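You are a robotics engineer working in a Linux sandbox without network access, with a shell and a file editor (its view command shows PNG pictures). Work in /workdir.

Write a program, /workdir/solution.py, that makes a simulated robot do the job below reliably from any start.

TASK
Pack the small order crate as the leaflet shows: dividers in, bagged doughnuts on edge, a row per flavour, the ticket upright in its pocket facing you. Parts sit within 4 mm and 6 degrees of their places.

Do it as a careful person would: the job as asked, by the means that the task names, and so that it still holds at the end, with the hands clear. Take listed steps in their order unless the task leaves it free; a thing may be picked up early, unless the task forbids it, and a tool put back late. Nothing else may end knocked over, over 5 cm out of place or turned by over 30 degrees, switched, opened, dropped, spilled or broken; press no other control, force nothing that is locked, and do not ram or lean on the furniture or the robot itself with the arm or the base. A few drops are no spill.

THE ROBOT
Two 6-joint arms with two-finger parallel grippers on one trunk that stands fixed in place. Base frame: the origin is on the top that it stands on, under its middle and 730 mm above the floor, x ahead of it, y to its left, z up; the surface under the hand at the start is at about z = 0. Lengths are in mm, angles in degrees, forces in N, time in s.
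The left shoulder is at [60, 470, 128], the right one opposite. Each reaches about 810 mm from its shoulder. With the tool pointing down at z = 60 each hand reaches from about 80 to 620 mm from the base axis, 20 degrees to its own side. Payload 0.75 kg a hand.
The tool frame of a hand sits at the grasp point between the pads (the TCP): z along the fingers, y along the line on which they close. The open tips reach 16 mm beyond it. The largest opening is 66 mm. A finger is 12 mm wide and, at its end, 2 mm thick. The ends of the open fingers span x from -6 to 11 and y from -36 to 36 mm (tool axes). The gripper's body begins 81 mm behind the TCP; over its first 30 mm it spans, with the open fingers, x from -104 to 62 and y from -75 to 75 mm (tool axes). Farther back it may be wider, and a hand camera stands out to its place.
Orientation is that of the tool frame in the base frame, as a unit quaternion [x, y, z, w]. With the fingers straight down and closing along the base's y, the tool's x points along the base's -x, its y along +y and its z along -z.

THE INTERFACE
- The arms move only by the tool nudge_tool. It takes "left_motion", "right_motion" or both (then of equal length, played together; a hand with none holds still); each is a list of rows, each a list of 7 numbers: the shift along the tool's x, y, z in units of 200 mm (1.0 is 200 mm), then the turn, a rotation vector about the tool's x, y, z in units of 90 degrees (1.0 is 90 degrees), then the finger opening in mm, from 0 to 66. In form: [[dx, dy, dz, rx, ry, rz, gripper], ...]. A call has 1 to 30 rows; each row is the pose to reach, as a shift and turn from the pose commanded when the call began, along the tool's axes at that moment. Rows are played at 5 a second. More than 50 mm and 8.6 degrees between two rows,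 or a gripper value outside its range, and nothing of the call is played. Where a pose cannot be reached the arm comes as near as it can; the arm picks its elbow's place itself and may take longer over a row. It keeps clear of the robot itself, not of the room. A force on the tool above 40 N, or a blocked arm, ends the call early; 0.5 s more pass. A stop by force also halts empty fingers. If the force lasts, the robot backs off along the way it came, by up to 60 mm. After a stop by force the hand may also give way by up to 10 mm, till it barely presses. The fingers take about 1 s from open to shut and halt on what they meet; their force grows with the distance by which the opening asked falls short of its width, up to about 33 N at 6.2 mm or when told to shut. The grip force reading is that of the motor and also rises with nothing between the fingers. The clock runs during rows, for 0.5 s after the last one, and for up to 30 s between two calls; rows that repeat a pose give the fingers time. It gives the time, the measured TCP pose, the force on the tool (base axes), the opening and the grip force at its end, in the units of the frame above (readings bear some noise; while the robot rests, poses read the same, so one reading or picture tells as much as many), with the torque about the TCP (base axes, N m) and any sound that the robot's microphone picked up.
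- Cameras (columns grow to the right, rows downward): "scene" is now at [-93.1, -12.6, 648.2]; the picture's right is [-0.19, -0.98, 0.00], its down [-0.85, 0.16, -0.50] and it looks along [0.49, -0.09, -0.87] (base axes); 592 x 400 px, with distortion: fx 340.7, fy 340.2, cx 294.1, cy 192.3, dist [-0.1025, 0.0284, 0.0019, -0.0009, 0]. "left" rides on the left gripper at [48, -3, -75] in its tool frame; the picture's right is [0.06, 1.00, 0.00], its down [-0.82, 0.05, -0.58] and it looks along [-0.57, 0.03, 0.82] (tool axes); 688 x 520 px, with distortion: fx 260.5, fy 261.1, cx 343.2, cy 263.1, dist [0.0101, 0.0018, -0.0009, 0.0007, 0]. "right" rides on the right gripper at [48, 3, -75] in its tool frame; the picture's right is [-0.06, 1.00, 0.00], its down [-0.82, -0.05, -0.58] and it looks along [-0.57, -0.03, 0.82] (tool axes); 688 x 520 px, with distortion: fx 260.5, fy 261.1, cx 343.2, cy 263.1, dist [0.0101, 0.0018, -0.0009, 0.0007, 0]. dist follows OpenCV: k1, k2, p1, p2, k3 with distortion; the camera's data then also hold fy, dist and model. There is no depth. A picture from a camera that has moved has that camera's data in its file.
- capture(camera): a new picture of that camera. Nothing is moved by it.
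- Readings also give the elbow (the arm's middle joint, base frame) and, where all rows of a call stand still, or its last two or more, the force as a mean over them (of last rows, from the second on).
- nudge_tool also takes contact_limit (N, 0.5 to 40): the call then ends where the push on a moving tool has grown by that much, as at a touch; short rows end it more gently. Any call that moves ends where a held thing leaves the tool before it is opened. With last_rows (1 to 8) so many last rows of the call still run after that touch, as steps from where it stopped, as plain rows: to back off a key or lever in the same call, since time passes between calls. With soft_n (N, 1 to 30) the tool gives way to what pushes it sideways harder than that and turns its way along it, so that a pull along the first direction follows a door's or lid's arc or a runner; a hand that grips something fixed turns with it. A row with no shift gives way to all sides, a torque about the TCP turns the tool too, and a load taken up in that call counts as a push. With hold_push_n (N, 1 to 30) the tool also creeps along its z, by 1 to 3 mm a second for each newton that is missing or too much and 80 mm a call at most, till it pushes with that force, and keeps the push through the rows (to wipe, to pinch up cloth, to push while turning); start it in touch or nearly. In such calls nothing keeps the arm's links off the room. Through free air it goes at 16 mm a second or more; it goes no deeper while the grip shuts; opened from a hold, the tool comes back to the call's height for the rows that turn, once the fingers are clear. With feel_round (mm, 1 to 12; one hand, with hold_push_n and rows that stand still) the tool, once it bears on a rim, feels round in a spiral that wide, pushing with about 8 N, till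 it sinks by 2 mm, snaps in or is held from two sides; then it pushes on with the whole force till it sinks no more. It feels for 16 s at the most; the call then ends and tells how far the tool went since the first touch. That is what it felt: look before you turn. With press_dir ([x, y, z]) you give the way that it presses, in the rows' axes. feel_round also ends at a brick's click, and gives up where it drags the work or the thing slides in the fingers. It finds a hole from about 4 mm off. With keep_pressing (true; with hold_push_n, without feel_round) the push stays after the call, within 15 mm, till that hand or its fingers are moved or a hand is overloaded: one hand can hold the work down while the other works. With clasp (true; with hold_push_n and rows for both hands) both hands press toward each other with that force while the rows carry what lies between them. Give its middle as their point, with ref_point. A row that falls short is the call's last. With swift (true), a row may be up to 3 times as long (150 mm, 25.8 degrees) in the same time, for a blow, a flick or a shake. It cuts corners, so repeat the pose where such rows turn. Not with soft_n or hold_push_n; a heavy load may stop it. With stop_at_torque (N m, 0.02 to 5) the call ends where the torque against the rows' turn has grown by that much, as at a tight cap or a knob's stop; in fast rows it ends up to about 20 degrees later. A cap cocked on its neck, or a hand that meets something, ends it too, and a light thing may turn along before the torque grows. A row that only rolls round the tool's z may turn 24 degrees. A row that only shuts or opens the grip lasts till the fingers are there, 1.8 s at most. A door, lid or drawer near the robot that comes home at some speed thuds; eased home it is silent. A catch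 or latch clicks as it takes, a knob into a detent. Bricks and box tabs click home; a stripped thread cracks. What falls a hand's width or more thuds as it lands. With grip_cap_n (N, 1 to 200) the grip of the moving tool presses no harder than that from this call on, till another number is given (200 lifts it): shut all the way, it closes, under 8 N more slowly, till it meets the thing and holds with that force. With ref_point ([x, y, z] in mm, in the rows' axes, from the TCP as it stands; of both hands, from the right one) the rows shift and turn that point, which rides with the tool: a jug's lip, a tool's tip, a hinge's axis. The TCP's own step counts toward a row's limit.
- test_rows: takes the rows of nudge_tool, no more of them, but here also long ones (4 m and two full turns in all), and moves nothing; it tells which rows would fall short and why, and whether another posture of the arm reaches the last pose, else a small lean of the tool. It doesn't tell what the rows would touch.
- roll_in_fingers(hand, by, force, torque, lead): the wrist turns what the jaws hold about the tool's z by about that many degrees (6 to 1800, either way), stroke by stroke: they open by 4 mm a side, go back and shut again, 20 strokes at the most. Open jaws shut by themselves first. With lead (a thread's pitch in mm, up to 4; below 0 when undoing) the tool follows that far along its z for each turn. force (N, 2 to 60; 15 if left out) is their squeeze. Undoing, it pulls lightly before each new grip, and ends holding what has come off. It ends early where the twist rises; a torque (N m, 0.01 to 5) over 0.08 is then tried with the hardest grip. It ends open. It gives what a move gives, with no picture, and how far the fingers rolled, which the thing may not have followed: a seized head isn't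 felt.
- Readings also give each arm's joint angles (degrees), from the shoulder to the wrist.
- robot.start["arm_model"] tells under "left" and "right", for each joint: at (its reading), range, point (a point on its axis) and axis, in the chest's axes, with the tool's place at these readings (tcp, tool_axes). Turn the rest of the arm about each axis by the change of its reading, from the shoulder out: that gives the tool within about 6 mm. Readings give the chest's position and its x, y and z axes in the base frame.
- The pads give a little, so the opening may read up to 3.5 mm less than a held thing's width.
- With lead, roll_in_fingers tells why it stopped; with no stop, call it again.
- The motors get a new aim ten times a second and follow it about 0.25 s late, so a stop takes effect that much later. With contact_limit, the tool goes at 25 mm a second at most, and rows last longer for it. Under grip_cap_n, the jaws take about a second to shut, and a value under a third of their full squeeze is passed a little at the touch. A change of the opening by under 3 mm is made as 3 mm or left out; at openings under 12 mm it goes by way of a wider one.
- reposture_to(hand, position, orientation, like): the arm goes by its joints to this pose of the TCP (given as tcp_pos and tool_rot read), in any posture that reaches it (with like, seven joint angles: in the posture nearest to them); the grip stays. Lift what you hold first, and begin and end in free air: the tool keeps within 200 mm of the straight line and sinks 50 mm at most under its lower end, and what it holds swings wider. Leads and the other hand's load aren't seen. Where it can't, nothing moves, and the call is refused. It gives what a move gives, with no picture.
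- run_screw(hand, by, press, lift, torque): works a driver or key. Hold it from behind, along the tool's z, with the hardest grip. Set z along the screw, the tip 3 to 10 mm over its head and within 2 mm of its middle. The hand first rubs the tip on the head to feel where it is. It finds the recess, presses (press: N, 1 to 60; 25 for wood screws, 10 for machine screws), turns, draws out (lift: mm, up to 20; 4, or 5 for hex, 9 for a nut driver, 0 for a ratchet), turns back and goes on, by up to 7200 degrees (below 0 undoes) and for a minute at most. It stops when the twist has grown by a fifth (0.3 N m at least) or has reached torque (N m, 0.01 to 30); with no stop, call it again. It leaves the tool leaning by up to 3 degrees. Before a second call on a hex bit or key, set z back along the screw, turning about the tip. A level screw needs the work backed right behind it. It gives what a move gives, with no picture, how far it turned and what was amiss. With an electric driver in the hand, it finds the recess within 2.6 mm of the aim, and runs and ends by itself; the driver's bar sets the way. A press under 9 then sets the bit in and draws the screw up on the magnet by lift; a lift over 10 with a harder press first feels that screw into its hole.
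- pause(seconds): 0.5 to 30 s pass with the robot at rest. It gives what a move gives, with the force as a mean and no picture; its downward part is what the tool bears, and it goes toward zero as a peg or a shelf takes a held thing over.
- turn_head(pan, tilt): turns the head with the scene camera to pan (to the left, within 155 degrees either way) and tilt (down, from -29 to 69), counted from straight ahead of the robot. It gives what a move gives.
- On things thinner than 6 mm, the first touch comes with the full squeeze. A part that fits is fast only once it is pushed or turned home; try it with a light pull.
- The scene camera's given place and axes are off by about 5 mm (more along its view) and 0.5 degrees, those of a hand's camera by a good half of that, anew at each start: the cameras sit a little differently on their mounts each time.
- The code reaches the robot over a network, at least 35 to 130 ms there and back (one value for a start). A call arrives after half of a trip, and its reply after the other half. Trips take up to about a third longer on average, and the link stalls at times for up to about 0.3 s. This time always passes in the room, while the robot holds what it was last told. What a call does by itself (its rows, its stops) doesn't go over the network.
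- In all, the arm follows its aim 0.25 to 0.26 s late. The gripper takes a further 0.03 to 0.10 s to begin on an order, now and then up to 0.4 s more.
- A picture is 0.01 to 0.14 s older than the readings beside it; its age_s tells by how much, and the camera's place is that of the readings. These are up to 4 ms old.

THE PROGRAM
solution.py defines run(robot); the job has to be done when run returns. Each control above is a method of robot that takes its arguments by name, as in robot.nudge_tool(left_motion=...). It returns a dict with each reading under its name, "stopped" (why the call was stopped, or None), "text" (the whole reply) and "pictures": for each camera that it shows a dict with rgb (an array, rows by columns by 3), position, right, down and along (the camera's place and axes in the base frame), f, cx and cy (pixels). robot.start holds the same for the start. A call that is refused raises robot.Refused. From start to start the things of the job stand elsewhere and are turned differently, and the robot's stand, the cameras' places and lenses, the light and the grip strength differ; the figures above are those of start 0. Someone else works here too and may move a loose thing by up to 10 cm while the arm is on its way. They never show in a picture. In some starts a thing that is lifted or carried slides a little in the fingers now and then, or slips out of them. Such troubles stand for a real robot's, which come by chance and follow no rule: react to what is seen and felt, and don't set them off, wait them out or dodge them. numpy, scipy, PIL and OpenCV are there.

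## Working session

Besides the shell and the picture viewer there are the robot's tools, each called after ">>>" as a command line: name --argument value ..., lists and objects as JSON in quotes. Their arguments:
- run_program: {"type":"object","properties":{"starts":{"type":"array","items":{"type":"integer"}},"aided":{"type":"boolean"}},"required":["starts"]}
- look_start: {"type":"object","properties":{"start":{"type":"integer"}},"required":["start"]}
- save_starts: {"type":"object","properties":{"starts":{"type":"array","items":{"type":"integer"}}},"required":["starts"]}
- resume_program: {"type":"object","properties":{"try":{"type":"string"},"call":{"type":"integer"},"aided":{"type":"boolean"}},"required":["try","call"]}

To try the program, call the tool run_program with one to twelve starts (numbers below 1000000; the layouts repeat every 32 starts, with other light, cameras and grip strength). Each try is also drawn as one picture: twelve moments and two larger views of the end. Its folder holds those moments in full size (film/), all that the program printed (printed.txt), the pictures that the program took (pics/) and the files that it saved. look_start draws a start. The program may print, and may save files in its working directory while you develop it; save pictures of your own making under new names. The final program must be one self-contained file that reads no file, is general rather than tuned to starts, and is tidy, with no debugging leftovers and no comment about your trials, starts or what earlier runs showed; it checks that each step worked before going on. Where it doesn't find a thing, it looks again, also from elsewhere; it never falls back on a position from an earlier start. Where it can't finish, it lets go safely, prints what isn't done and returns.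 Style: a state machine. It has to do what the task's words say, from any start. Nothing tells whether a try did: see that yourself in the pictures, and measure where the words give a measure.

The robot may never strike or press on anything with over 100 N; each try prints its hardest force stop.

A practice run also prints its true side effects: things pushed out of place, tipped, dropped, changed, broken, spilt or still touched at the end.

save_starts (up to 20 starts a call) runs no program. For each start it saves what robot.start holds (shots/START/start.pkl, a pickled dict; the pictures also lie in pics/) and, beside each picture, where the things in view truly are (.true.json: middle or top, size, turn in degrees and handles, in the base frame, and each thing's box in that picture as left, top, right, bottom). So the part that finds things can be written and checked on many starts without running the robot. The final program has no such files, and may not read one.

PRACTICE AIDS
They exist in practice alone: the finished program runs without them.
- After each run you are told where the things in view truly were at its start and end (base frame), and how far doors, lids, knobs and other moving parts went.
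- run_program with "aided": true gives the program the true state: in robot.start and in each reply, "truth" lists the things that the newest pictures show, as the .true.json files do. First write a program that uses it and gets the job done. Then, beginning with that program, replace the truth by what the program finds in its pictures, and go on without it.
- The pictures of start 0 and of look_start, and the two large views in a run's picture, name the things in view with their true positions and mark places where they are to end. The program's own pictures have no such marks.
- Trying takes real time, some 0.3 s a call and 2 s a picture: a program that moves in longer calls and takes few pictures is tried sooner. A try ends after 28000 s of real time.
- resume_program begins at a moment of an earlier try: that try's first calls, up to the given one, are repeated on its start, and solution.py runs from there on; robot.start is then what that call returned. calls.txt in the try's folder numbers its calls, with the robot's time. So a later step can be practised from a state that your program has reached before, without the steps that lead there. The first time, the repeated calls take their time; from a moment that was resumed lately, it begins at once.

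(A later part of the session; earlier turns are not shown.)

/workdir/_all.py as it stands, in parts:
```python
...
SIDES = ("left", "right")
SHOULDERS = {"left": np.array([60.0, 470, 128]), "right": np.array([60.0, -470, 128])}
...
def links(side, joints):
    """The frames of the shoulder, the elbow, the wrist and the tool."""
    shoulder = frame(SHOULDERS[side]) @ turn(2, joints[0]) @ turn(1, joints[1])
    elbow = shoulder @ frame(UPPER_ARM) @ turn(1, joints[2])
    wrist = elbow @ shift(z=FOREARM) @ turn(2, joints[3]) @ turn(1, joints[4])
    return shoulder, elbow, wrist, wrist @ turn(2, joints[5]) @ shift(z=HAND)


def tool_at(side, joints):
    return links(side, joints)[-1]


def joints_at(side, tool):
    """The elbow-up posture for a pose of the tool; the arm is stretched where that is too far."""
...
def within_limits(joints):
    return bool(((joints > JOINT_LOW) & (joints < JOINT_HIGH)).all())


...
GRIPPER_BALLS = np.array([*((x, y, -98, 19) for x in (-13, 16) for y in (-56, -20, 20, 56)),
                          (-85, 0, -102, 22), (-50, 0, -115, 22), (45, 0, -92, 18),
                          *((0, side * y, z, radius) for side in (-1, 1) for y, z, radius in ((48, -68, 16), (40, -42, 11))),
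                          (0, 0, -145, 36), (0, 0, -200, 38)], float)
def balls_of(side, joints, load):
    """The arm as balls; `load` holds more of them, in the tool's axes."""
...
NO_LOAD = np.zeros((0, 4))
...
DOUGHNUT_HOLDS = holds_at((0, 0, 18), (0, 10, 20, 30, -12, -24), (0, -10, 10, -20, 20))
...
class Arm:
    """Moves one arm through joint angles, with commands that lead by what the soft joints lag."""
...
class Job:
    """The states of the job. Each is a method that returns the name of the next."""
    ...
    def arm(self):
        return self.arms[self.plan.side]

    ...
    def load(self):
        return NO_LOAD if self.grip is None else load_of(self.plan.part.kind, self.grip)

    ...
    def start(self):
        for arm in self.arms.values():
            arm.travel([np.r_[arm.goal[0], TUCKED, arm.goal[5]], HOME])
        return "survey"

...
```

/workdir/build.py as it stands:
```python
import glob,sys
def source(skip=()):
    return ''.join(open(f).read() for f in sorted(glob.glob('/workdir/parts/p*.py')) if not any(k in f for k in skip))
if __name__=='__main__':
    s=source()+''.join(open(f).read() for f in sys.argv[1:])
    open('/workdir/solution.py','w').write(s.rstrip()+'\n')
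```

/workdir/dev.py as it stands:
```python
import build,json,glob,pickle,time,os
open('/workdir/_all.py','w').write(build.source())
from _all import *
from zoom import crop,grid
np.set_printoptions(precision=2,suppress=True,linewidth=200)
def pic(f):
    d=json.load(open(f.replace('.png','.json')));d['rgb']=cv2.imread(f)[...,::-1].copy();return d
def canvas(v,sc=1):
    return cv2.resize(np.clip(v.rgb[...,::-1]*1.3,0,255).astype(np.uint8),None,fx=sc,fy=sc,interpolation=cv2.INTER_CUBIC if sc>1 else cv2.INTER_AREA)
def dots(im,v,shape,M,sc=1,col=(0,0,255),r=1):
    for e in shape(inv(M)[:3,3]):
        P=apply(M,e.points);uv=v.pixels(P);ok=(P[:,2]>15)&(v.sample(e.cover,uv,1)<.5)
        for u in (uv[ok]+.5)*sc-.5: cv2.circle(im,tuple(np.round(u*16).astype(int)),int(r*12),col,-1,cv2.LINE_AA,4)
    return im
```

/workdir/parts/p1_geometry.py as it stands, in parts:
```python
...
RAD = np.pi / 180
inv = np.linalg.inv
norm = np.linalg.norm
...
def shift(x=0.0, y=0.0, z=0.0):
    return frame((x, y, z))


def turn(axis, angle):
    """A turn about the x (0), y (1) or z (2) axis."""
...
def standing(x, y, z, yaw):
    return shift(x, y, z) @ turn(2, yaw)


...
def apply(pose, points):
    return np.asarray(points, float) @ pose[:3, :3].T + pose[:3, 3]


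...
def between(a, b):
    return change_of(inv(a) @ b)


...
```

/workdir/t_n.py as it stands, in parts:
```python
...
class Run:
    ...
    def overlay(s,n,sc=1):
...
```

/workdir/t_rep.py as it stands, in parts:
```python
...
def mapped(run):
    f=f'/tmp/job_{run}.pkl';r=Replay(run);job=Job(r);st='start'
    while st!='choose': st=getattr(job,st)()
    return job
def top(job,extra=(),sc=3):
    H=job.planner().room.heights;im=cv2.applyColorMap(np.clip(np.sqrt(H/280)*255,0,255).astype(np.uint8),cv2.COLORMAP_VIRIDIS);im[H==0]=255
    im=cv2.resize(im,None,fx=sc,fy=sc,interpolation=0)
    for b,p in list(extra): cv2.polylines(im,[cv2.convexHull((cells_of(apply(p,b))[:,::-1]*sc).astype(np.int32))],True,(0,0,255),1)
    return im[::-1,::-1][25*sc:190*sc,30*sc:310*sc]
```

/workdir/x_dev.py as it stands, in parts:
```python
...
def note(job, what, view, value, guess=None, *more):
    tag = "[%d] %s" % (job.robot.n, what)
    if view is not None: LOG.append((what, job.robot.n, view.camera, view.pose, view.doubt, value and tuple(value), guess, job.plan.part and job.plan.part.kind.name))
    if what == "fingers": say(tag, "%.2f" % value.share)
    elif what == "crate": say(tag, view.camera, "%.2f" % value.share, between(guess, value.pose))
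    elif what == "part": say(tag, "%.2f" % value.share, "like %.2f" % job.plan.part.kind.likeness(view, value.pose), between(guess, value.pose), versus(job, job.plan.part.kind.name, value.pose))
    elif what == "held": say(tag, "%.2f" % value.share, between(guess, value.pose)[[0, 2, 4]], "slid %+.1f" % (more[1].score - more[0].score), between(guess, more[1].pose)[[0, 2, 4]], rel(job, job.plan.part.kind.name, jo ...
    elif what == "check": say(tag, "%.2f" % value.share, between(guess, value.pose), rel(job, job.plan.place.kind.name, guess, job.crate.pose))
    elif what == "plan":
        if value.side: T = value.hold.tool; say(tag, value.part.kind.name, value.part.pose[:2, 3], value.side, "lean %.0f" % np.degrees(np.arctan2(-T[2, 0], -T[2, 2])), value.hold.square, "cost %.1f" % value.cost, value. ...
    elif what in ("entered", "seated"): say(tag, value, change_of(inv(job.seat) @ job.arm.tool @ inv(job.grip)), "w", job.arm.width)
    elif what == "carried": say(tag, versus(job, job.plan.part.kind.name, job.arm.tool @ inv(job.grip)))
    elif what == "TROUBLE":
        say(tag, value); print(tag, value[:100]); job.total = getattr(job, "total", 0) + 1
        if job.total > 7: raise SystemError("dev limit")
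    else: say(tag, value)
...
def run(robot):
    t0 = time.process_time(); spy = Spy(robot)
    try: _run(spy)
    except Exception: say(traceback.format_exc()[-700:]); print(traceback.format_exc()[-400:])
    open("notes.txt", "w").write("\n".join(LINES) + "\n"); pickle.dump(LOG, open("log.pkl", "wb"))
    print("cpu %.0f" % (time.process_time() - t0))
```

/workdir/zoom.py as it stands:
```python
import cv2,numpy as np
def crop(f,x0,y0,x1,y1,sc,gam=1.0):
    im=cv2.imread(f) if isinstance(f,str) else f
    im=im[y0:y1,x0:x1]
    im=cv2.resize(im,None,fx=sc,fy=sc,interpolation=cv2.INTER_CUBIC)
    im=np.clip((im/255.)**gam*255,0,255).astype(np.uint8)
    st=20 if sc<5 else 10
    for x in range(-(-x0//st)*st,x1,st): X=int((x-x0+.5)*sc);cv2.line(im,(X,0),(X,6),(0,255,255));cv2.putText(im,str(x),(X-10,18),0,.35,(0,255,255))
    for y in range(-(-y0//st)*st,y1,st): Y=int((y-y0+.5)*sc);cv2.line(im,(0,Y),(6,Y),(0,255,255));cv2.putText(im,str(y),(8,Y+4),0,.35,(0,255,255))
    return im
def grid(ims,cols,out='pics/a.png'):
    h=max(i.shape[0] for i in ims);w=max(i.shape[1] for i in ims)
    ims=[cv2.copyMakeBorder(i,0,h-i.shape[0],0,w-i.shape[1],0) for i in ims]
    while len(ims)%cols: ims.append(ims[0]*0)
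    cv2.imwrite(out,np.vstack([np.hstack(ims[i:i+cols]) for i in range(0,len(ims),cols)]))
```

```bash
cd /workdir; sed -i 's/if job.total > 7: raise/if job.total > 6 or job.troubles > 1: raise/; s/say(traceback.format_exc()\[-700:\]); print(traceback.format_exc()\[-400:\])/say(traceback.format_exc()[-700:]); print(traceback.format_exc()[-(40 if "dev limit" in traceback.format_exc() else 400):])/' x_dev.py; sed -n 14,22p runs/013_start0/notes.txt | cut -c1-200; echo; sed -n 14,32p runs/013_start3/notes.txt| cut -c1-200; grep -B5 "TROUBLE" runs/013_start3/notes.txt | cut -c1-200 | sed -n '1,13p;36,44p'; echo; sed -n 14,40p runs/013_start1/notes.txt | cut -c1-200; tail -18 runs/013_start1/notes.txt | head -9| cut -c1-250
```

```text
[23] pocket 5.286951
[23] plan crate [ 376.  -123.5] right lean 0 True cost 2.5 [360. -70.] true-err [-0.9  1.   0.   0.2] tilt 0
[26] crate right 0.65 [-0.8 -0.   0.5  0.1 -0.  -0. ]
[28] crate right 0.43 [-0.2 -0.9  0.1  0.  -0.  -0. ]
[28] crate right 0.43 [-0.2 -0.9  0.1  0.   0.  -0. ]
[28] TROUBLE grasp: the crate is not where it was
[38] crate scene 0.48 [-0.1 -0.3  0.6 -0.  -0.  -0. ]
[38] plan crate [ 375.6 -123.2] right lean 0 True cost 3.0 [370. -70.] true-err [-1.4  1.3  0.  -0. ] tilt 0
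[40] crate right 0.65 [-0.9 -0.8  0.4  0.1 -0.   0.2]

[24] pocket -4.9491887
[24] plan crate [ 218.1 -171. ] right lean 0 True cost 6.7 [ 250. -150.] true-err [-6.   1.3  0.   0.4] tilt 0
[28] crate right 0.80 [ 0.4 -0.1  0.4  0.1 -0.1  0. ]
[30] crate right 0.68 [-0.1 -0.3  0.1  0.  -0.  -0. ]
[35] grasp 2.5
[39] carried true-err [  1.4   8.4 130.7   0.1] tilt 2
[47] crate right 0.77 [ 0.2 -0.2 -0.2 -0.  -0.   0. ]
[47] plan divider [ 244.4 -627.6] right lean 0 True cost 0.0 the right divider true-err [ 0.7 -0.1  0.   0. ] tilt 0
[50] part 0.68 like 1.00 [-7.1 -4.5 -0.5 -0.4 -0.   0.5] true-err [-6.4 -4.6 -0.5  0.6] tilt 0
[52] part 0.64 like 1.00 [-1.3  0.3  0.5  0.4  0.1 -0.1] true-err [-7.7 -4.3  0.5  0.5] tilt 0
[57] grasp 3.0
[62] crate right 0.74 [-0.5 -0.2  0.1 -0.1  0.   0. ]
[62] held 0.52 [ 3.4 -1.3 -0.6] slid +13.7 [ 3.4 -1.3 -0.6] true-err [-0.2  0.6  1.4 -0.3] tilt 0
[64] hover [ 0.9 -0.3  0.4  0.1 -0.1 -0. ]
[65] entered True [ 1.1  0.7 58.5  0.1 -0.2 -0.2] w 3.0
[66] seated True [ 0.   0.6  1.3  0.2 -0.1  0.3] w 3.0
[71] crate right 0.75 [-0.7 -2.8  0.1 -0.1  0.  -0.2]
[71] check 0.48 [ 0.   1.9 -0.2  0.1 -0.1  0.3] true-err [-1.   0.6 -0.6 -0. ] tilt 0
[71] plan divider [ 264.4 -593. ] right lean 0 True cost 0.1 the left divider true-err [-0.4 -0.2  0.   0. ] tilt 0
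[170] part 0.57 like 1.00 [-2.5 -1.9 -0.1 -0.  -0.   2. ] true-err [-8.5 -1.4 -0.1  0.3] tilt 0
[172] part 0.54 like 0.96 [ 0.2 -0.1 -0.1 -0.  -0.   0.2] true-err [-8.2 -1.5 -0.1  0.5] tilt 0
  reply nudge_tool {'right hand out of reach, approached as far as the arm can': "row 2 (row 2: the arm would meet the robot's body; short by 6.0 mm and 0.0 degrees)"}
  reply nudge_tool {'right hand out of reach, approached as far as the arm can': "row 1 (row 1: the arm would meet the robot's body; short by 4.0 mm and 0.0 degrees)"}
  reply nudge_tool {'right hand out of reach, approached as far as the arm can': "row 1 (row 1: the arm would meet the robot's body; short by 3.0 mm and 0.0 degrees)"}
[179] TROUBLE grasp: the fingers landed on the chocolate
--
[192] part 0.55 like 0.93 [-1.4  0.3 -0.1 -0.  -0.   7.2] true-err [-8.5 -0.9 -0.1  0.1] tilt 0
[194] part 0.53 like 0.85 [-0.1 -0.2 -0.1 -0.  -0.   0.3] true-err [-8.7 -1.1 -0.1  0.4] tilt 0
  reply nudge_tool {'right hand out of reach, approached as far as the arm can': "row 4 (row 4: the arm would meet the robot's body; short by 7.0 mm and 0.0 degrees)"}
  reply nudge_tool {'right hand out of reach, approached as far as the arm can': "row 1 (row 1: the arm would meet the robot's body; short by 4.0 mm and 0.0 degrees)"}
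  reply nudge_tool {'right hand out of reach, approached as far as the arm can': "row 1 (row 1: the arm would meet the robot's body; short by 4.0 mm and 0.0 degrees)"}
[201] TROUBLE grasp: the fingers landed on the chocolate
[577] crate right 0.72 [ 0.1  0.2 -0.1  0.   0.  -0. ]
[577] check 0.57 [ 1.6 -1.3  0.1 -0.  -0.   0. ] true-err [-1.   1.5 -0.8 -0. ] tilt 0
[577] plan ticket [ 256.7 -589.3] right lean 0 True cost 0.0 the ticket true-err [794.1 198.    0.   78.9] tilt 0
[580] part 0.41 like 0.54 [-2.9  1.8  0.   0.   0.   1.1] true-err [791.9 195.5   0.   80. ] tilt 0
[582] part 0.35 like 0.32 [ 0.4  0.5  0.1 -0.  -0.   0.4] true-err [791.4 196.    0.1  80.4] tilt 0
[582] TROUBLE grasp: the ticket is not where it was

[25] pocket -5.2147775
[25] plan crate [222.   21.9] left lean 0 True cost 36.8 [ 10. 790.] true-err [-1.  -1.4  0.   0.1] tilt 0
[29] crate left 0.83 [ 0.9  0.6  0.4  0.1 -0.1  0. ]
[31] crate left 0.75 [ 0.5 -0.  -0.1  0.1 -0.  -0.1]
[36] grasp 2.7
[42] carried true-err [ -4.2  -6.  131.1   0.1] tilt 1
  reply nudge_tool {'stopped in row 8 (left hand)': "the force on the tool changed by as much as was asked; the commanded pose now lies on the row's line, as far along as the tool got"}
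  reply nudge_tool {'stopped in row 2 (left hand)': "the force on the tool changed by as much as was asked; the commanded pose now lies on the row's line, as far along as the tool got"}
  reply nudge_tool {'stopped in row 2 (left hand)': "the force on the tool changed by as much as was asked; the commanded pose now lies on the row's line, as far along as the tool got"}
[55] crate left 0.73 [-0.7  0.3  0.5 -0.1  0.1 -0.1]
[55] plan divider [ 314.7 -413.6] right lean 0 True cost inf the left divider true-err [-2.  -4.2  0.  -0.7] tilt 0
[55] TROUBLE choose: no arm can make the next move
[64] crate scene 0.50 [-2.5  0.5  0.1 -0.   0.   0.2]
[64] plan divider [ 316.9 -452.3] right lean 0 True cost inf the left divider true-err [ 1.3  5.6  0.  -0.4] tilt 0
[64] TROUBLE choose: no arm can make the next move
[110] crate scene 0.49 [-2.   0.4 -0.   0.   0.   0.2]
[110] plan divider [ 317.6 -453.3] right lean 0 True cost inf the left divider true-err [ 2.   4.6  0.  -0.4] tilt 0
[110] TROUBLE choose: no arm can make the next move
[157] crate scene 0.38 [-4.1 -0.1  0.   0.   0.   0.1]
[157] plan divider [ 316.5 -459.2] right lean 0 True cost inf the left divider true-err [ 0.4 -1.3  0.  -0.1] tilt 0
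[157] TROUBLE choose: no arm can make the next move
[204] crate scene 0.49 [-1.8  0.2 -0.1  0.   0.   0.2]
[204] plan divider [ 317.2 -453.7] right lean 0 True cost inf the left divider true-err [ 1.6  4.1  0.  -0.3] tilt 0
[204] TROUBLE choose: no arm can make the next move
[251] crate scene 0.38 [-0.6 -0.   0.1  0.   0.   0.1]
[251] plan divider [ 316.5 -459.4] right lean 0 True cost inf the left divider true-err [ 0.4 -1.4  0.  -0. ] tilt 0
[251] TROUBLE choose: no arm can make the next move
[612] TROUBLE grasp: the left arm was stopped (stopped: stopped in row 7 (left hand): the held thing left the tool; the commanded pose is now the measured one)
rm was stopped ({'; '.join(reasons)})")
<run_path>.Stopped: the left arm was stopped (stopped: stopped in row 7 (left hand): the held thing left the tool; the commanded pose is now the measured one)

During handling of the above exception, another exception occurred:

Traceback (most recent call last):
  File "solution.py", line 1598, in run
    try: _run(spy)
```

View /workdir/runs/013_start1/film.png

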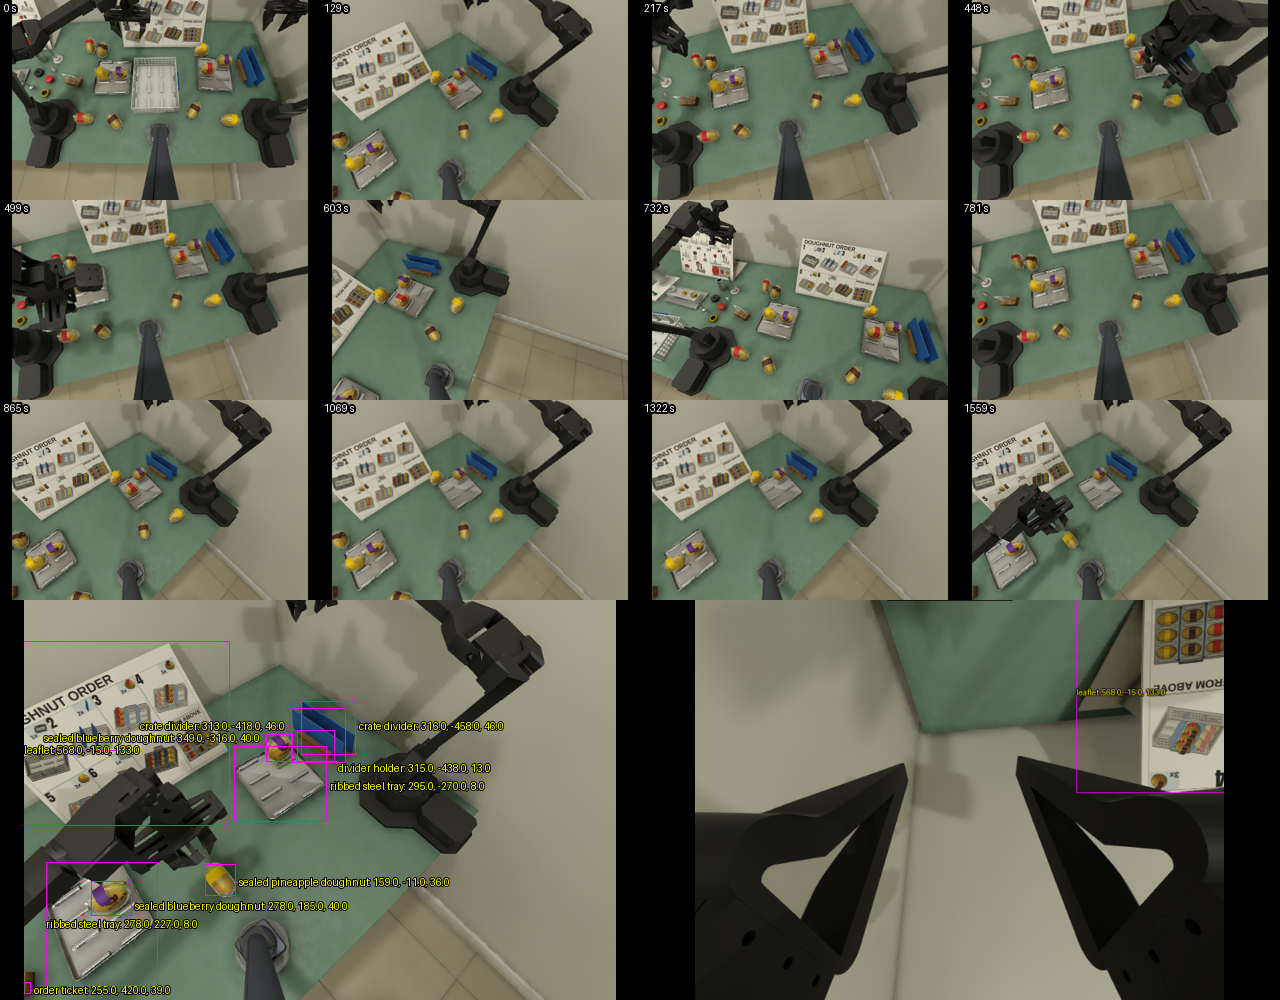

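```bash
cd /workdir && export OMP_NUM_THREADS=1 OPENBLAS_NUM_THREADS=1; cat > x_probe.py <<'E'
import pickle
def run(robot):
    job=Job(robot);job.start();R=np.random.default_rng(1);out=[]
    for k in range(520):
        side=SIDES[k%2];arm=job.arms[side];post=k%4>1
        for _ in range(3000):
            c=np.zeros(2) if post else SHOULDERS[side][:2];r=R.uniform(50,170) if post else R.uniform(110,230);a=R.uniform(0,360)
            p=c+r*np.array([np.cos(a*RAD),np.sin(a*RAD)])
            if p[0]<20 or abs(p[1])>620: continue
            h=DOUGHNUT_HOLDS[R.integers(len(DOUGHNUT_HOLDS))];T=standing(*p,36,R.uniform(0,360))@h.tool
            j=joints_at(side,T)
            if not within_limits(j): continue
            b=balls_of(side,j,NO_LOAD)[7:];d=(norm(b[:,:2]-c,axis=1)-b[:,3]).min()-(30 if post else 65)
            if -15<d<45: break
        H=shift(z=130)@T;jh=joints_at(side,H)
        if not within_limits(jh): continue
        path=[tool_at(side,q) for q in np.linspace(arm.goal,jh,9)[1:]]+[shift(z=z)@T for z in (80,40,20,0)]
        op=(56,22)[k%8>3]
        rows=[[*(between(arm.command,P)/Arm.ROW).tolist(),op] for P in path]
        try: r=robot.test_rows(**{side+"_motion":rows})
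        except robot.Refused as e: out.append((side,post,T,op,'refused '+str(e)));continue
        out.append((side,post,T,op,{k:v for k,v in r.items() if 'short' in k or 'reach' in k}))
    pickle.dump(out,open('probe.pkl','wb'))
def note(*a): pass
E
python build.py x_probe.py; python - <<'E'
from t_rep import *
job=mapped('013_start1');im=top(job)
R=Run('013_start3');grid([im,R.overlay(62)],2)
print([(p.kind.name[:4],*p.pose[:2,3].round().tolist()) for p in job.parts],[(len(b),p[:2,3]) for b,p in job.fixtures])
E
```

```text
[('stra', 301.0, -233.0), ('stra', 60.0, 322.0), ('stra', 451.0, 363.0), ('choc', 424.0, 297.0), ('choc', 99.0, -141.0), ('choc', 50.0, 189.0), ('pine', 422.0, -215.0), ('pine', 278.0, 266.0), ('pine', 57.0, -290.0), ('blue', 352.0, -315.0), ('blue', 280.0, 183.0), ('tick', 254.0, 427.0), ('divi', 315.0, -414.0), ('divi', 318.0, -454.0)] [(8, array([ 300.56, -271.59])), (8, array([277.45, 227.97])), (8, array([254.44, 427.28])), (8, array([ 316.2 , -433.59]))]
```

View /workdir/pics/a.png

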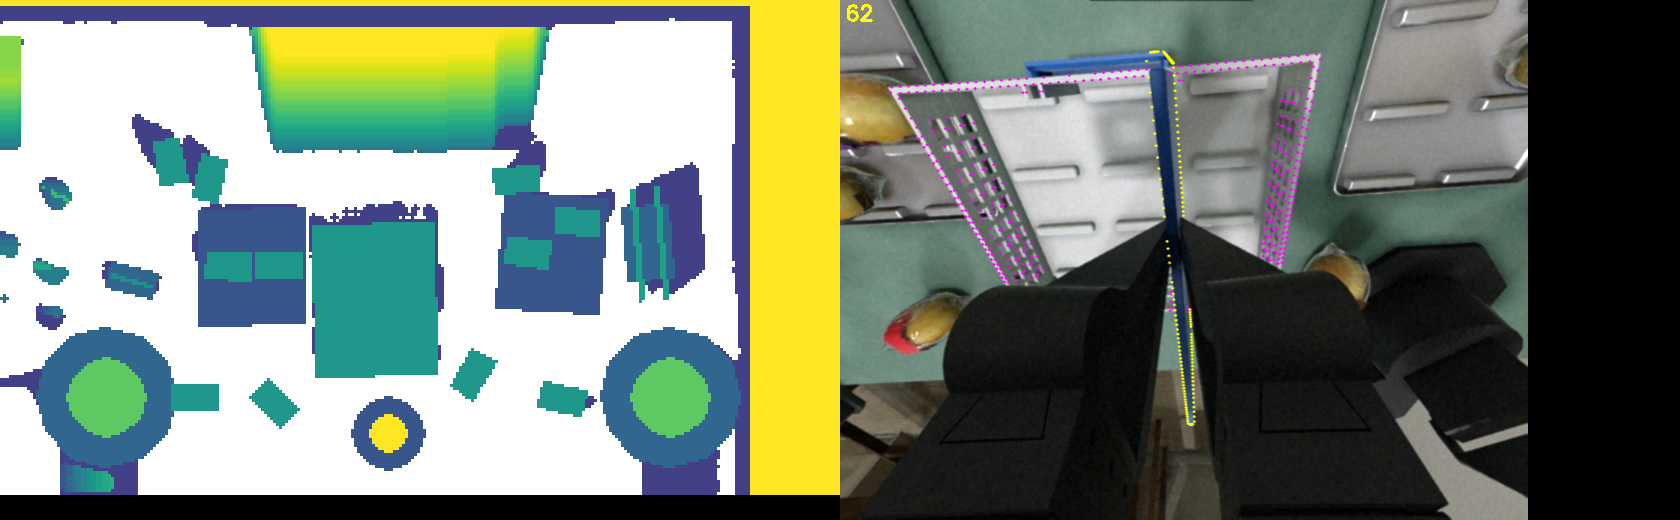

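>>> run_program --starts '[3]' --aided true

```text
start 3: the program ran to its end; ended at 35 s after 466 calls; force stops 0; side effects: none; picture: runs/014_start3/film.png
truly, at the start (base frame, mm): small order crate middle [212.0, -173.0, 37.0], turned 178.0 degrees; sealed strawberry doughnut middle [117.0, 122.0, 36.0], turned 103.0 degrees; sealed strawberry doughnut middle [196.0, 241.0, 36.0], turned -63.0 degrees; sealed strawberry doughnut middle [462.0, -361.0, 36.0], turned -45.0 degrees; sealed chocolate doughnut middle [271.0, 119.0, 40.0], turned -90.0 degrees; sealed chocolate doughnut middle [504.0, 133.0, 36.0], turned -103.0 degrees; sealed chocolate doughnut middle [141.0, -345.0, 36.0], turned -17.0 degrees; sealed pineapple doughnut middle [129.0, 15.0, 36.0], turned -54.0 degrees; sealed pineapple doughnut middle [419.0, -232.0, 36.0], turned 125.0 degrees; sealed pineapple doughnut middle [328.0, -459.0, 40.0], turned -90.0 degrees; crate divider middle [264.0, -593.0, 46.0], turned -120.0 degrees; crate divider middle [245.0, -628.0, 46.0], turned -120.0 degrees; order ticket middle [328.0, 226.0, 39.0], turned -109.0 degrees; pump barrel middle [448.0, 480.0, 38.0], turned -90.0 degrees; piston middle [448.0, 400.0, 62.0], turned -90.0 degrees; sealed blueberry doughnut middle [385.0, -459.0, 40.0], turned -90.0 degrees
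truly, at the end (base frame, mm): small order crate middle [212.0, -173.0, 37.0], turned 178.0 degrees; sealed strawberry doughnut middle [117.0, 122.0, 36.0], turned 103.0 degrees; sealed strawberry doughnut middle [196.0, 241.0, 36.0], turned -63.0 degrees; sealed strawberry doughnut middle [462.0, -361.0, 36.0], turned -45.0 degrees; sealed chocolate doughnut middle [271.0, 119.0, 40.0], turned -90.0 degrees; sealed chocolate doughnut middle [504.0, 133.0, 36.0], turned -103.0 degrees; sealed chocolate doughnut middle [141.0, -345.0, 36.0], turned -17.0 degrees; sealed pineapple doughnut middle [129.0, 15.0, 36.0], turned -54.0 degrees; sealed pineapple doughnut middle [419.0, -232.0, 36.0], turned 125.0 degrees; sealed pineapple doughnut middle [328.0, -459.0, 40.0], turned -90.0 degrees; crate divider middle [264.0, -593.0, 46.0], turned -120.0 degrees; crate divider middle [245.0, -628.0, 46.0], turned -120.0 degrees; order ticket middle [328.0, 226.0, 39.0], turned -109.0 degrees; pump barrel middle [448.0, 480.0, 38.0], turned -90.0 degrees; piston middle [448.0, 400.0, 62.0], turned -90.0 degrees; sealed blueberry doughnut middle [385.0, -459.0, 40.0], turned -90.0 degrees
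```

```bash
cd /workdir && export OMP_NUM_THREADS=1 OPENBLAS_NUM_THREADS=1; cat > t_probe.py <<'E'
from dev import *
import re,collections
O=pickle.load(open('runs/014_start3/probe.pkl','rb'));print(len(O))
C=collections.Counter(re.sub(r'[\d.]+','#',str(o[4]))[:230] for o in O)
for k,v in C.most_common(8): print(v,k)
D=[]
for side,post,T,op,r in O:
    if isinstance(r,str): continue
    txt=' '.join(str(v) for k,v in r.items() if 'short' in k)
    if txt and 'body' not in txt: continue
    rows=[int(x) for x in re.findall(r'\d+',txt.split('(')[0])] if txt else []
    D.append((side,post,T,op,rows,txt))
for post in (0,1):
    print('post' if post else 'base')
    E=[]
    for side,p,T,op,rows,txt in D:
        if p!=post or (rows and min(rows)<8): continue
        c=np.zeros(2) if post else SHOULDERS[side][:2]
        b=balls_of(side,joints_at(side,T),NO_LOAD)[7:];d=norm(b[:,:2]-c,axis=1)-b[:,3];k=d.argmin()
        E.append((d.min(),bool(rows),k,b[k,2],norm(T[:2,3]-c),op,min(rows) if rows else 0))
    E=np.array(E)
    for lo in range(10,120,8):
        m=(E[:,0]>=lo)&(E[:,0]<lo+8)
        if m.any(): print(lo,int(m.sum()),int(E[m,1].sum()),'bad:',[(int(e[2]),int(e[3]),int(e[4]),int(e[6])) for e in E[m&(E[:,1]>0)]][:6])
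E
python t_probe.py
```

```text
462
250 {'every row is in reach': ''}
40 {'right hand would fall short': "row #, # (row #: the arm would meet the robot's body; short by # mm and # degrees; no clear posture reaches the last pose from here)"}
32 {'left hand would fall short': "row #, # (row #: the arm would meet the robot's body; short by # mm and # degrees; no clear posture reaches the last pose from here)"}
14 {'right hand would fall short': 'row #, #, #, #, # (row #: joint # at its end (# is at the shoulder); short by # mm and # degrees; another posture of the arm reaches the last pose)'}
12 {'left hand would fall short': 'row #, #, #, #, #, # (row #: joint # at its end (# is at the shoulder); short by # mm and # degrees; another posture of the arm reaches the last pose)'}
12 {'left hand would fall short': 'row #, #, #, #, # (row #: joint # at its end (# is at the shoulder); short by # mm and # degrees; another posture of the arm reaches the last pose)'}
10 {'left hand would fall short': "row #, #, # (row #: the arm would meet the robot's body; short by # mm and # degrees; no clear posture reaches the last pose from here)"}
7 {'right hand would fall short': "row # (row #: the arm would meet the robot's body; short by # mm and # degrees; no clear posture reaches the last pose from here; it does with the tool turned by [-#, #, #] degrees about the base a
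base
50 22 15 bad: [(7, 134, 153, 11), (4, 154, 149, 11), (4, 153, 136, 11), (4, 153, 143, 11), (8, 118, 151, 12), (16, 261, 140, 11)]
58 31 23 bad: [(7, 161, 142, 11), (7, 134, 120, 10), (7, 143, 163, 12), (3, 174, 116, 11), (8, 142, 173, 12), (3, 172, 121, 11)]
66 38 27 bad: [(3, 161, 126, 11), (10, 163, 119, 10), (7, 164, 141, 11), (10, 159, 131, 11), (7, 133, 176, 12), (4, 153, 163, 12)]
74 30 18 bad: [(0, 172, 120, 11), (10, 157, 143, 12), (4, 164, 118, 11), (10, 159, 132, 11), (0, 153, 152, 11), (4, 174, 137, 12)]
82 29 14 bad: [(0, 165, 163, 12), (3, 178, 120, 11), (0, 159, 128, 11), (4, 177, 129, 12), (11, 138, 129, 11), (4, 164, 141, 11)]
90 32 15 bad: [(10, 165, 135, 11), (4, 177, 139, 12), (10, 164, 123, 10), (0, 172, 148, 12), (10, 164, 124, 10), (4, 177, 129, 11)]
98 27 9 bad: [(7, 177, 142, 12), (4, 177, 131, 11), (10, 164, 138, 11), (10, 163, 134, 11), (0, 159, 145, 12), (13, 138, 133, 11)]
106 22 6 bad: [(7, 159, 158, 12), (4, 159, 142, 11), (7, 177, 150, 11), (12, 114, 123, 11), (7, 167, 136, 11), (7, 177, 145, 11)]
post
10 5 1 bad: [(4, 133, 128, 9)]
18 20 6 bad: [(11, 138, 62, 11), (7, 177, 60, 11), (7, 177, 54, 10), (0, 133, 92, 12), (4, 172, 70, 11), (0, 148, 112, 8)]
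26 28 5 bad: [(8, 175, 62, 10), (10, 158, 66, 12), (16, 229, 154, 9), (13, 138, 68, 10), (3, 178, 64, 11)]
34 23 3 bad: [(10, 164, 68, 12), (4, 134, 93, 12), (10, 166, 58, 11)]
42 25 3 bad: [(10, 164, 75, 12), (12, 117, 61, 11), (14, 112, 73, 11)]
50 25 0 bad: []
58 18 0 bad: []
66 20 0 bad: []
```

```bash
cd /workdir && export OMP_NUM_THREADS=1 OPENBLAS_NUM_THREADS=1; cat >> t_probe.py <<'E'
from scipy.optimize import differential_evolution as de
for post in (0,1):
    S=[]
    for side,p,T,op,rows,txt in D:
        if p!=post or (rows and min(rows)<9): continue
        for k,z in zip((9,10,11,12),(80,40,20,0)):
            if rows and k>min(rows): break
            P=shift(z=z)@T;S.append((side,P,k in rows,op))
    y=np.array([s[2] for s in S]);P=np.array([s[1] for s in S]);c=np.array([np.zeros(2) if post else SHOULDERS[s[0]][:2] for s in S])
    print(len(y),y.sum())
    def clr(x):
        out=[]
        for t,r in ((np.array([0,0,x[0]]),0),(np.array([x[1],0,x[2]]),x[3]),(np.array([0,x[4],-98]),x[5]),(np.array([0,-x[4],-98]),x[5])):
            q=P[:,:3,:3]@t+P[:,:3,3];out.append(np.hypot(norm(q[:,:2]-c,axis=1),np.maximum(q[:,2]-x[7],0))-r)
        return np.min(out,0)-x[6]
    def loss(x): return np.logaddexp(0,np.where(y,1,-1)*clr(x)/2).clip(0,4).sum()
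    r=de(loss,[(-150,20),(-110,60),(-150,0),(-80,30),(0,80),(-80,30),(20,180),(0,400)],seed=0,maxiter=150,tol=1e-3);print(r.x,r.fun,((clr(r.x)<0)!=y).sum())
E
python t_probe.py | tail -4
```

```text
822 127
[  -7.12  -27.76 -122.26   30.     40.12   24.5   154.95   17.25] 214.72513428349595 89
633 17
[ -8.09  60.   -14.09 -50.14  23.71  24.83  66.67  87.11] 39.37280963550116 15
```

```bash
cd /workdir && export OMP_NUM_THREADS=1 OPENBLAS_NUM_THREADS=1; sed -i '/^from scipy.optimize import differential/,$d' t_probe.py; cat >> t_probe.py <<'E'
import re
S=[]
for side,p,T,op,rows,txt in D:
    if p or (rows and min(rows)<9): continue
    for k,z in zip((9,10,11,12),(80,40,20,0)):
        if rows and k>min(rows): break
        P=shift(z=z)@T;j=joints_at(side,P);L=links(side,j);s=SHOULDERS[side]
        S.append((k in rows,*j,norm((P[:3,3]-s)[:2]),P[2,3],norm((L[2][:3,3]-s)[:2]),L[2][2,3],norm(L[2][:3,3]-s),op,np.degrees(np.arctan2(*(P[:2,3]-s[:2])[::-1]))*np.sign(s[1])))
S=np.array(S);y=S[:,0]>0
im=np.full((700,1400,3),255,np.uint8)
for s in S:
    col=(0,0,255) if s[0] else (0,160,0)
    cv2.circle(im,(int((s[7]-100)*5),int(700-s[8]*4)),3,col,-1 if s[12]>30 else 1)
    cv2.circle(im,(int(900+s[7]*np.cos(s[13]*RAD)*2),int(450+s[7]*np.sin(s[13]*RAD)*-2*-1*-1-200)),3,col,-1) if s[8]<85 else 0
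cv2.imwrite('pics/a.png',im)
print([t[5] for t in D if t[4] and not t[1]][:4])
E
python t_probe.py | tail -1
```

```text
["row 11, 12 (row 11: the arm would meet the robot's body; short by 17.0 mm and 0.0 degrees; no clear posture reaches the last pose from here)", "row 11, 12 (row 11: the arm would meet the robot's body; short by 5.0 mm and 0.0 degrees; no clear posture reaches the last pose from here)", "row 11, 12 (row 11: the arm would meet the robot's body; short by 19.0 mm and 0.0 degrees; no clear posture reaches the last pose from here)", "row 10, 11, 12 (row 10: the arm would meet the robot's body; short by 14.0 mm and 0.0 degrees; no clear posture reaches the last pose from here)"]
```

View /workdir/pics/a.png

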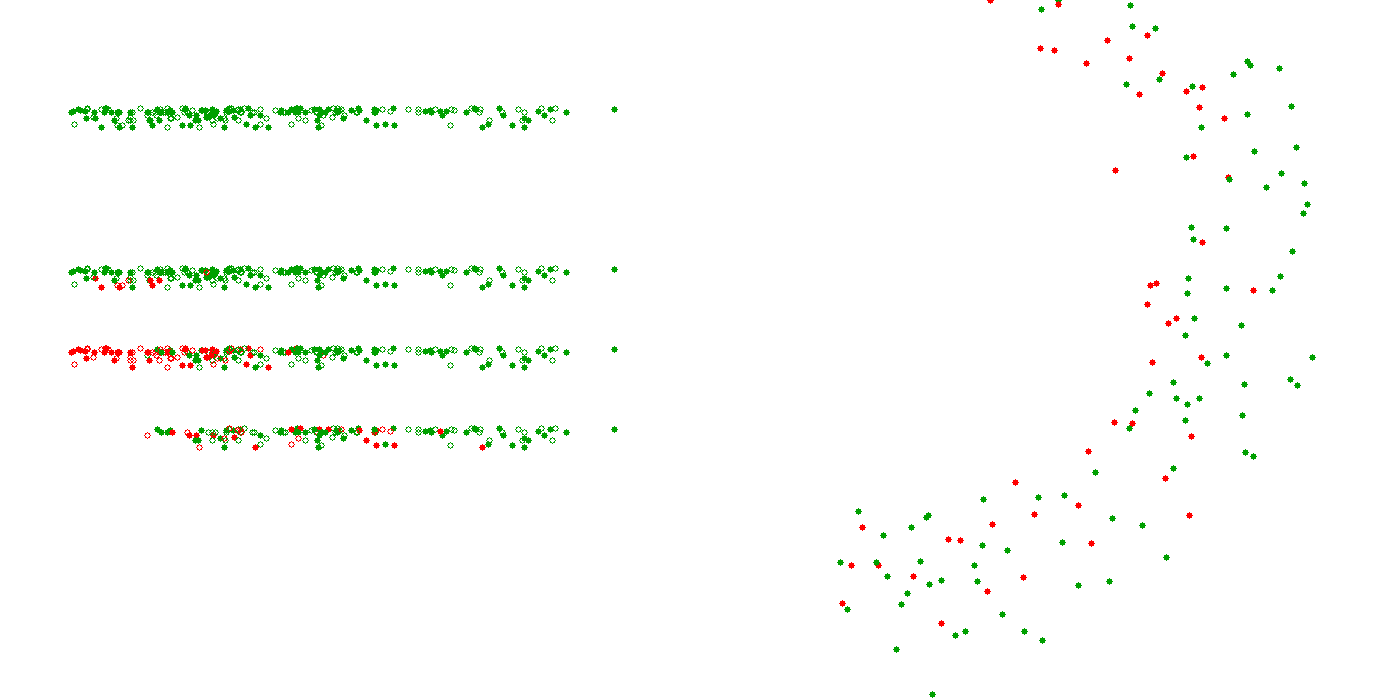

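```bash
cd /workdir && export OMP_NUM_THREADS=1 OPENBLAS_NUM_THREADS=1; sed -i '/^import re$/,$d' t_probe.py; cat >> t_probe.py <<'E'
from scipy.optimize import differential_evolution as de
for post in (0,1):
    S=[]
    for side,p,T,op,rows,txt in D:
        if p!=post or (rows and min(rows)<9): continue
        for k,z in zip((9,10,11,12),(80,40,20,0)):
            if rows and k>min(rows): break
            P=shift(z=z)@T;S.append((side,P,k in rows,op))
    y=np.array([s[2] for s in S]);P=np.array([s[1] for s in S]);c=np.array([np.zeros(2) if post else SHOULDERS[s[0]][:2] for s in S])
    print(len(y),y.sum())
    U=np.array([(a,b) for a in np.linspace(0,1,9) for b in np.linspace(-1,1,9)])
    def clr(x):
        t=np.c_[x[0]+(x[1]-x[0])*U[:,0],x[2]*U[:,1],np.full(len(U),-81)]
        q=np.einsum('nij,kj->nki',P[:,:3,:3],t)+P[:,None,:3,3];a=norm(q[...,:2]-c[:,None]-x[5:7],axis=2)-x[3];b=q[...,2]-x[4]
        return np.where((a>0)&(b>0),np.hypot(a,b),np.maximum(a,b)).min(1)
    def loss(x): return np.logaddexp(0,np.where(y,1,-1)*clr(x)/3).sum()
    r=de(loss,[(-130,-20),(20,90),(30,100),(20,180),(100,300+500*post),(-30,30),(-1,1)],seed=0,maxiter=60,tol=1e-3,popsize=10);print(r.x,r.fun,((clr(r.x)<0)!=y).sum())
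E
python t_probe.py | tail -4
```

```text
822 127
[-20.    20.    44.23 108.01 170.34  -0.16   0.06] 355.29544649278 117
633 17
[-20.    30.26  62.08  33.06 193.18  -6.42   1.  ] 110.17240609356227 25
```

```bash
cd /workdir && export OMP_NUM_THREADS=1 OPENBLAS_NUM_THREADS=1; sed -i '/^from scipy.optimize import differential/,$d' t_probe.py; cat >> t_probe.py <<'E'
F=[]
for side,p,T,op,rows,txt in D:
    if p or (rows and min(rows)<9): continue
    dz=(80,40,20,0)[min(rows)-9]+float(re.findall(r'short by ([\d.]+)',txt)[0]) if rows else 0
    P=shift(z=dz)@T;j=joints_at(side,P);L=links(side,j);s=SHOULDERS[side];W=turn(2,-j[0])@shift(-s[0],-s[1])
    F.append((bool(rows),op,*(W@P)[:3,3],*(W@L[2])[[0,2],3],*j))
F=np.array(F);B=F[F[:,0]>0];G=F[F[:,0]==0]
np.set_printoptions(precision=0);print(B[np.argsort(B[:,2])][::5,1:]);print(G[np.argsort(G[:,2])][:40:4,1:])
E
python t_probe.py | tail -38
```

```text
58 18 0 bad: []
66 20 0 bad: []
[[  56.   83.  -87.  117.  138.  289.  129.  -39.  150.  -26.   86.  -10.]
 [  22.  100.   74.  111.  146.  290. -146.  -37.  149.   22.   83.   29.]
 [  22.  106.  -83.   96.  150.  272.  -55.  -34.  151.  -25.   78.   80.]
 [  56.  109.   42.   96.  193.  272. -111.  -23.  144.   12.   84. -110.]
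 [  22.  112.  -63.  106.  189.  279.   32.  -25.  144.  -18.   85.  146.]
 [  56.  114.  -67.  115.  155.  299.   -3.  -35.  147.  -20.   82.    7.]
 [  56.  115. -102.  102.  122.  274.   24.  -41.  155.  -33.   72.  -32.]
 [  22.  116.   89.  108.  161.  281.  -75.  -32.  148.   27.   79. -126.]
 [  22.  118.   63.  109.  143.  297. -127.  -38.  148.   19.   78. -118.]
 [  56.  120.   13.   92.  195.  277.  -37.  -24.  144.    4.   82. -107.]
 [  56.  124.    0.  101.  124.  301.  -12.  -44.  150.    0.   73. -129.]
 [  22.  125.  -32.   89.  186.  277.    7.  -26.  145.   -9.   78.   65.]
 [  22.  128.   95.   93.  160.  266.  -76.  -30.  151.   30.   72. -121.]
 [  56.  129.   15.   93.  206.  277.  -70.  -21.  142.    4.   82.   70.]
 [  22.  130.  -66.   85.  205.  258.   84.  -19.  144.  -20.   79.  147.]
 [  22.  131.    0.  106.  131.  306.  -91.  -42.  148.   -0.   74.   23.]
 [  22.  133.   53.  107.  126.  300.   14.  -43.  150.   16.   71.   53.]
 [  22.  134.   -7.   98.  187.  291.  -83.  -27.  143.   -2.   79.   33.]
 [  56.  136.  -40.  101.  147.  296.   27.  -37.  148.  -12.   73.  -70.]
 [  56.  139.   33.  105.  129.  301.  -70.  -42.  149.   10.   70.  -77.]
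 [  56.  142.   14.   94.  208.  282.   89.  -21.  141.    4.   80.  100.]
 [  22.  147.   19.   80.  118.  276.   71.  -43.  155.    6.   60.   54.]
 [  22.  152.  -73.   84.  133.  269.   38.  -38.  154.  -25.   60.  115.]
 [  22.  157.   31.   88.  113.  281.   88.  -45.  155.   10.   58.  100.]
 [  22.  166.   64.   79.   97.  255.  -14.  -46.  161.   26.   48. -104.]
 [  56.  181.   51.   73.  102.  249.  -99.  -44.  161.   23.   41.  -94.]]
[[  56.  110.   74.   67.  128.  252. -133.  -36.  157.   24.   67.  -50.]
 [  22.  125.  -75.   68.  116.  253.   35.  -40.  159.  -25.   61.   68.]
 [  22.  128.  114.   67.  149.  229.    8.  -26.  157.   40.   64.  -87.]
 [  56.  131.  -98.   63.  162.  235.   40.  -24.  154.  -33.   65.  -96.]
 [  22.  138.  -33.   67.  148.  263.   74.  -33.  153.  -11.   64.   23.]
 [  56.  140.   93.   67.  127.  243.   51.  -35.  158.   33.   58.  -54.]
 [  56.  141.  -73.   67.  161.  252.  128.  -28.  152.  -24.   64.   53.]
 [  22.  143.   74.   65.  171.  249.  -99.  -25.  151.   24.   65.   -3.]
 [  22.  145.   28.   68.  125.  264.   47.  -39.  156.   10.   58.  -58.]
 [  22.  148.   47.   67.  134.  261.   16.  -36.  155.   16.   58.  -36.]]
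```

```bash
cd /workdir && export OMP_NUM_THREADS=1 OPENBLAS_NUM_THREADS=1; sed -i '/^F=\[\]/,$d' t_probe.py; cat >> t_probe.py <<'E'
im=np.full((560,1120,3),255,np.uint8)
for side,p,T,op,rows,txt in D:
    if (rows and min(rows)<9): continue
    q=apply(inv(T),np.r_[np.zeros(2) if p else SHOULDERS[side][:2],160]);u=(int(280+560*p+q[0]*1.3),int(280+q[1]*1.3))
    cv2.circle(im,u,4,(0,0,255) if rows else (0,160,0),-1 if op>30 else 1);cv2.putText(im,'%d'%-q[2],(u[0]+4,u[1]),0,.28,(90,90,90))
for p in (0,1):
    for b in GRIPPER_BALLS: cv2.circle(im,(int(280+560*p+b[0]*1.3),int(280+b[1]*1.3)),int(b[3]*1.3),(200,150,0))
cv2.imwrite('pics/a.png',im)
E
python t_probe.py >/dev/null
```

```text
(no output)
```

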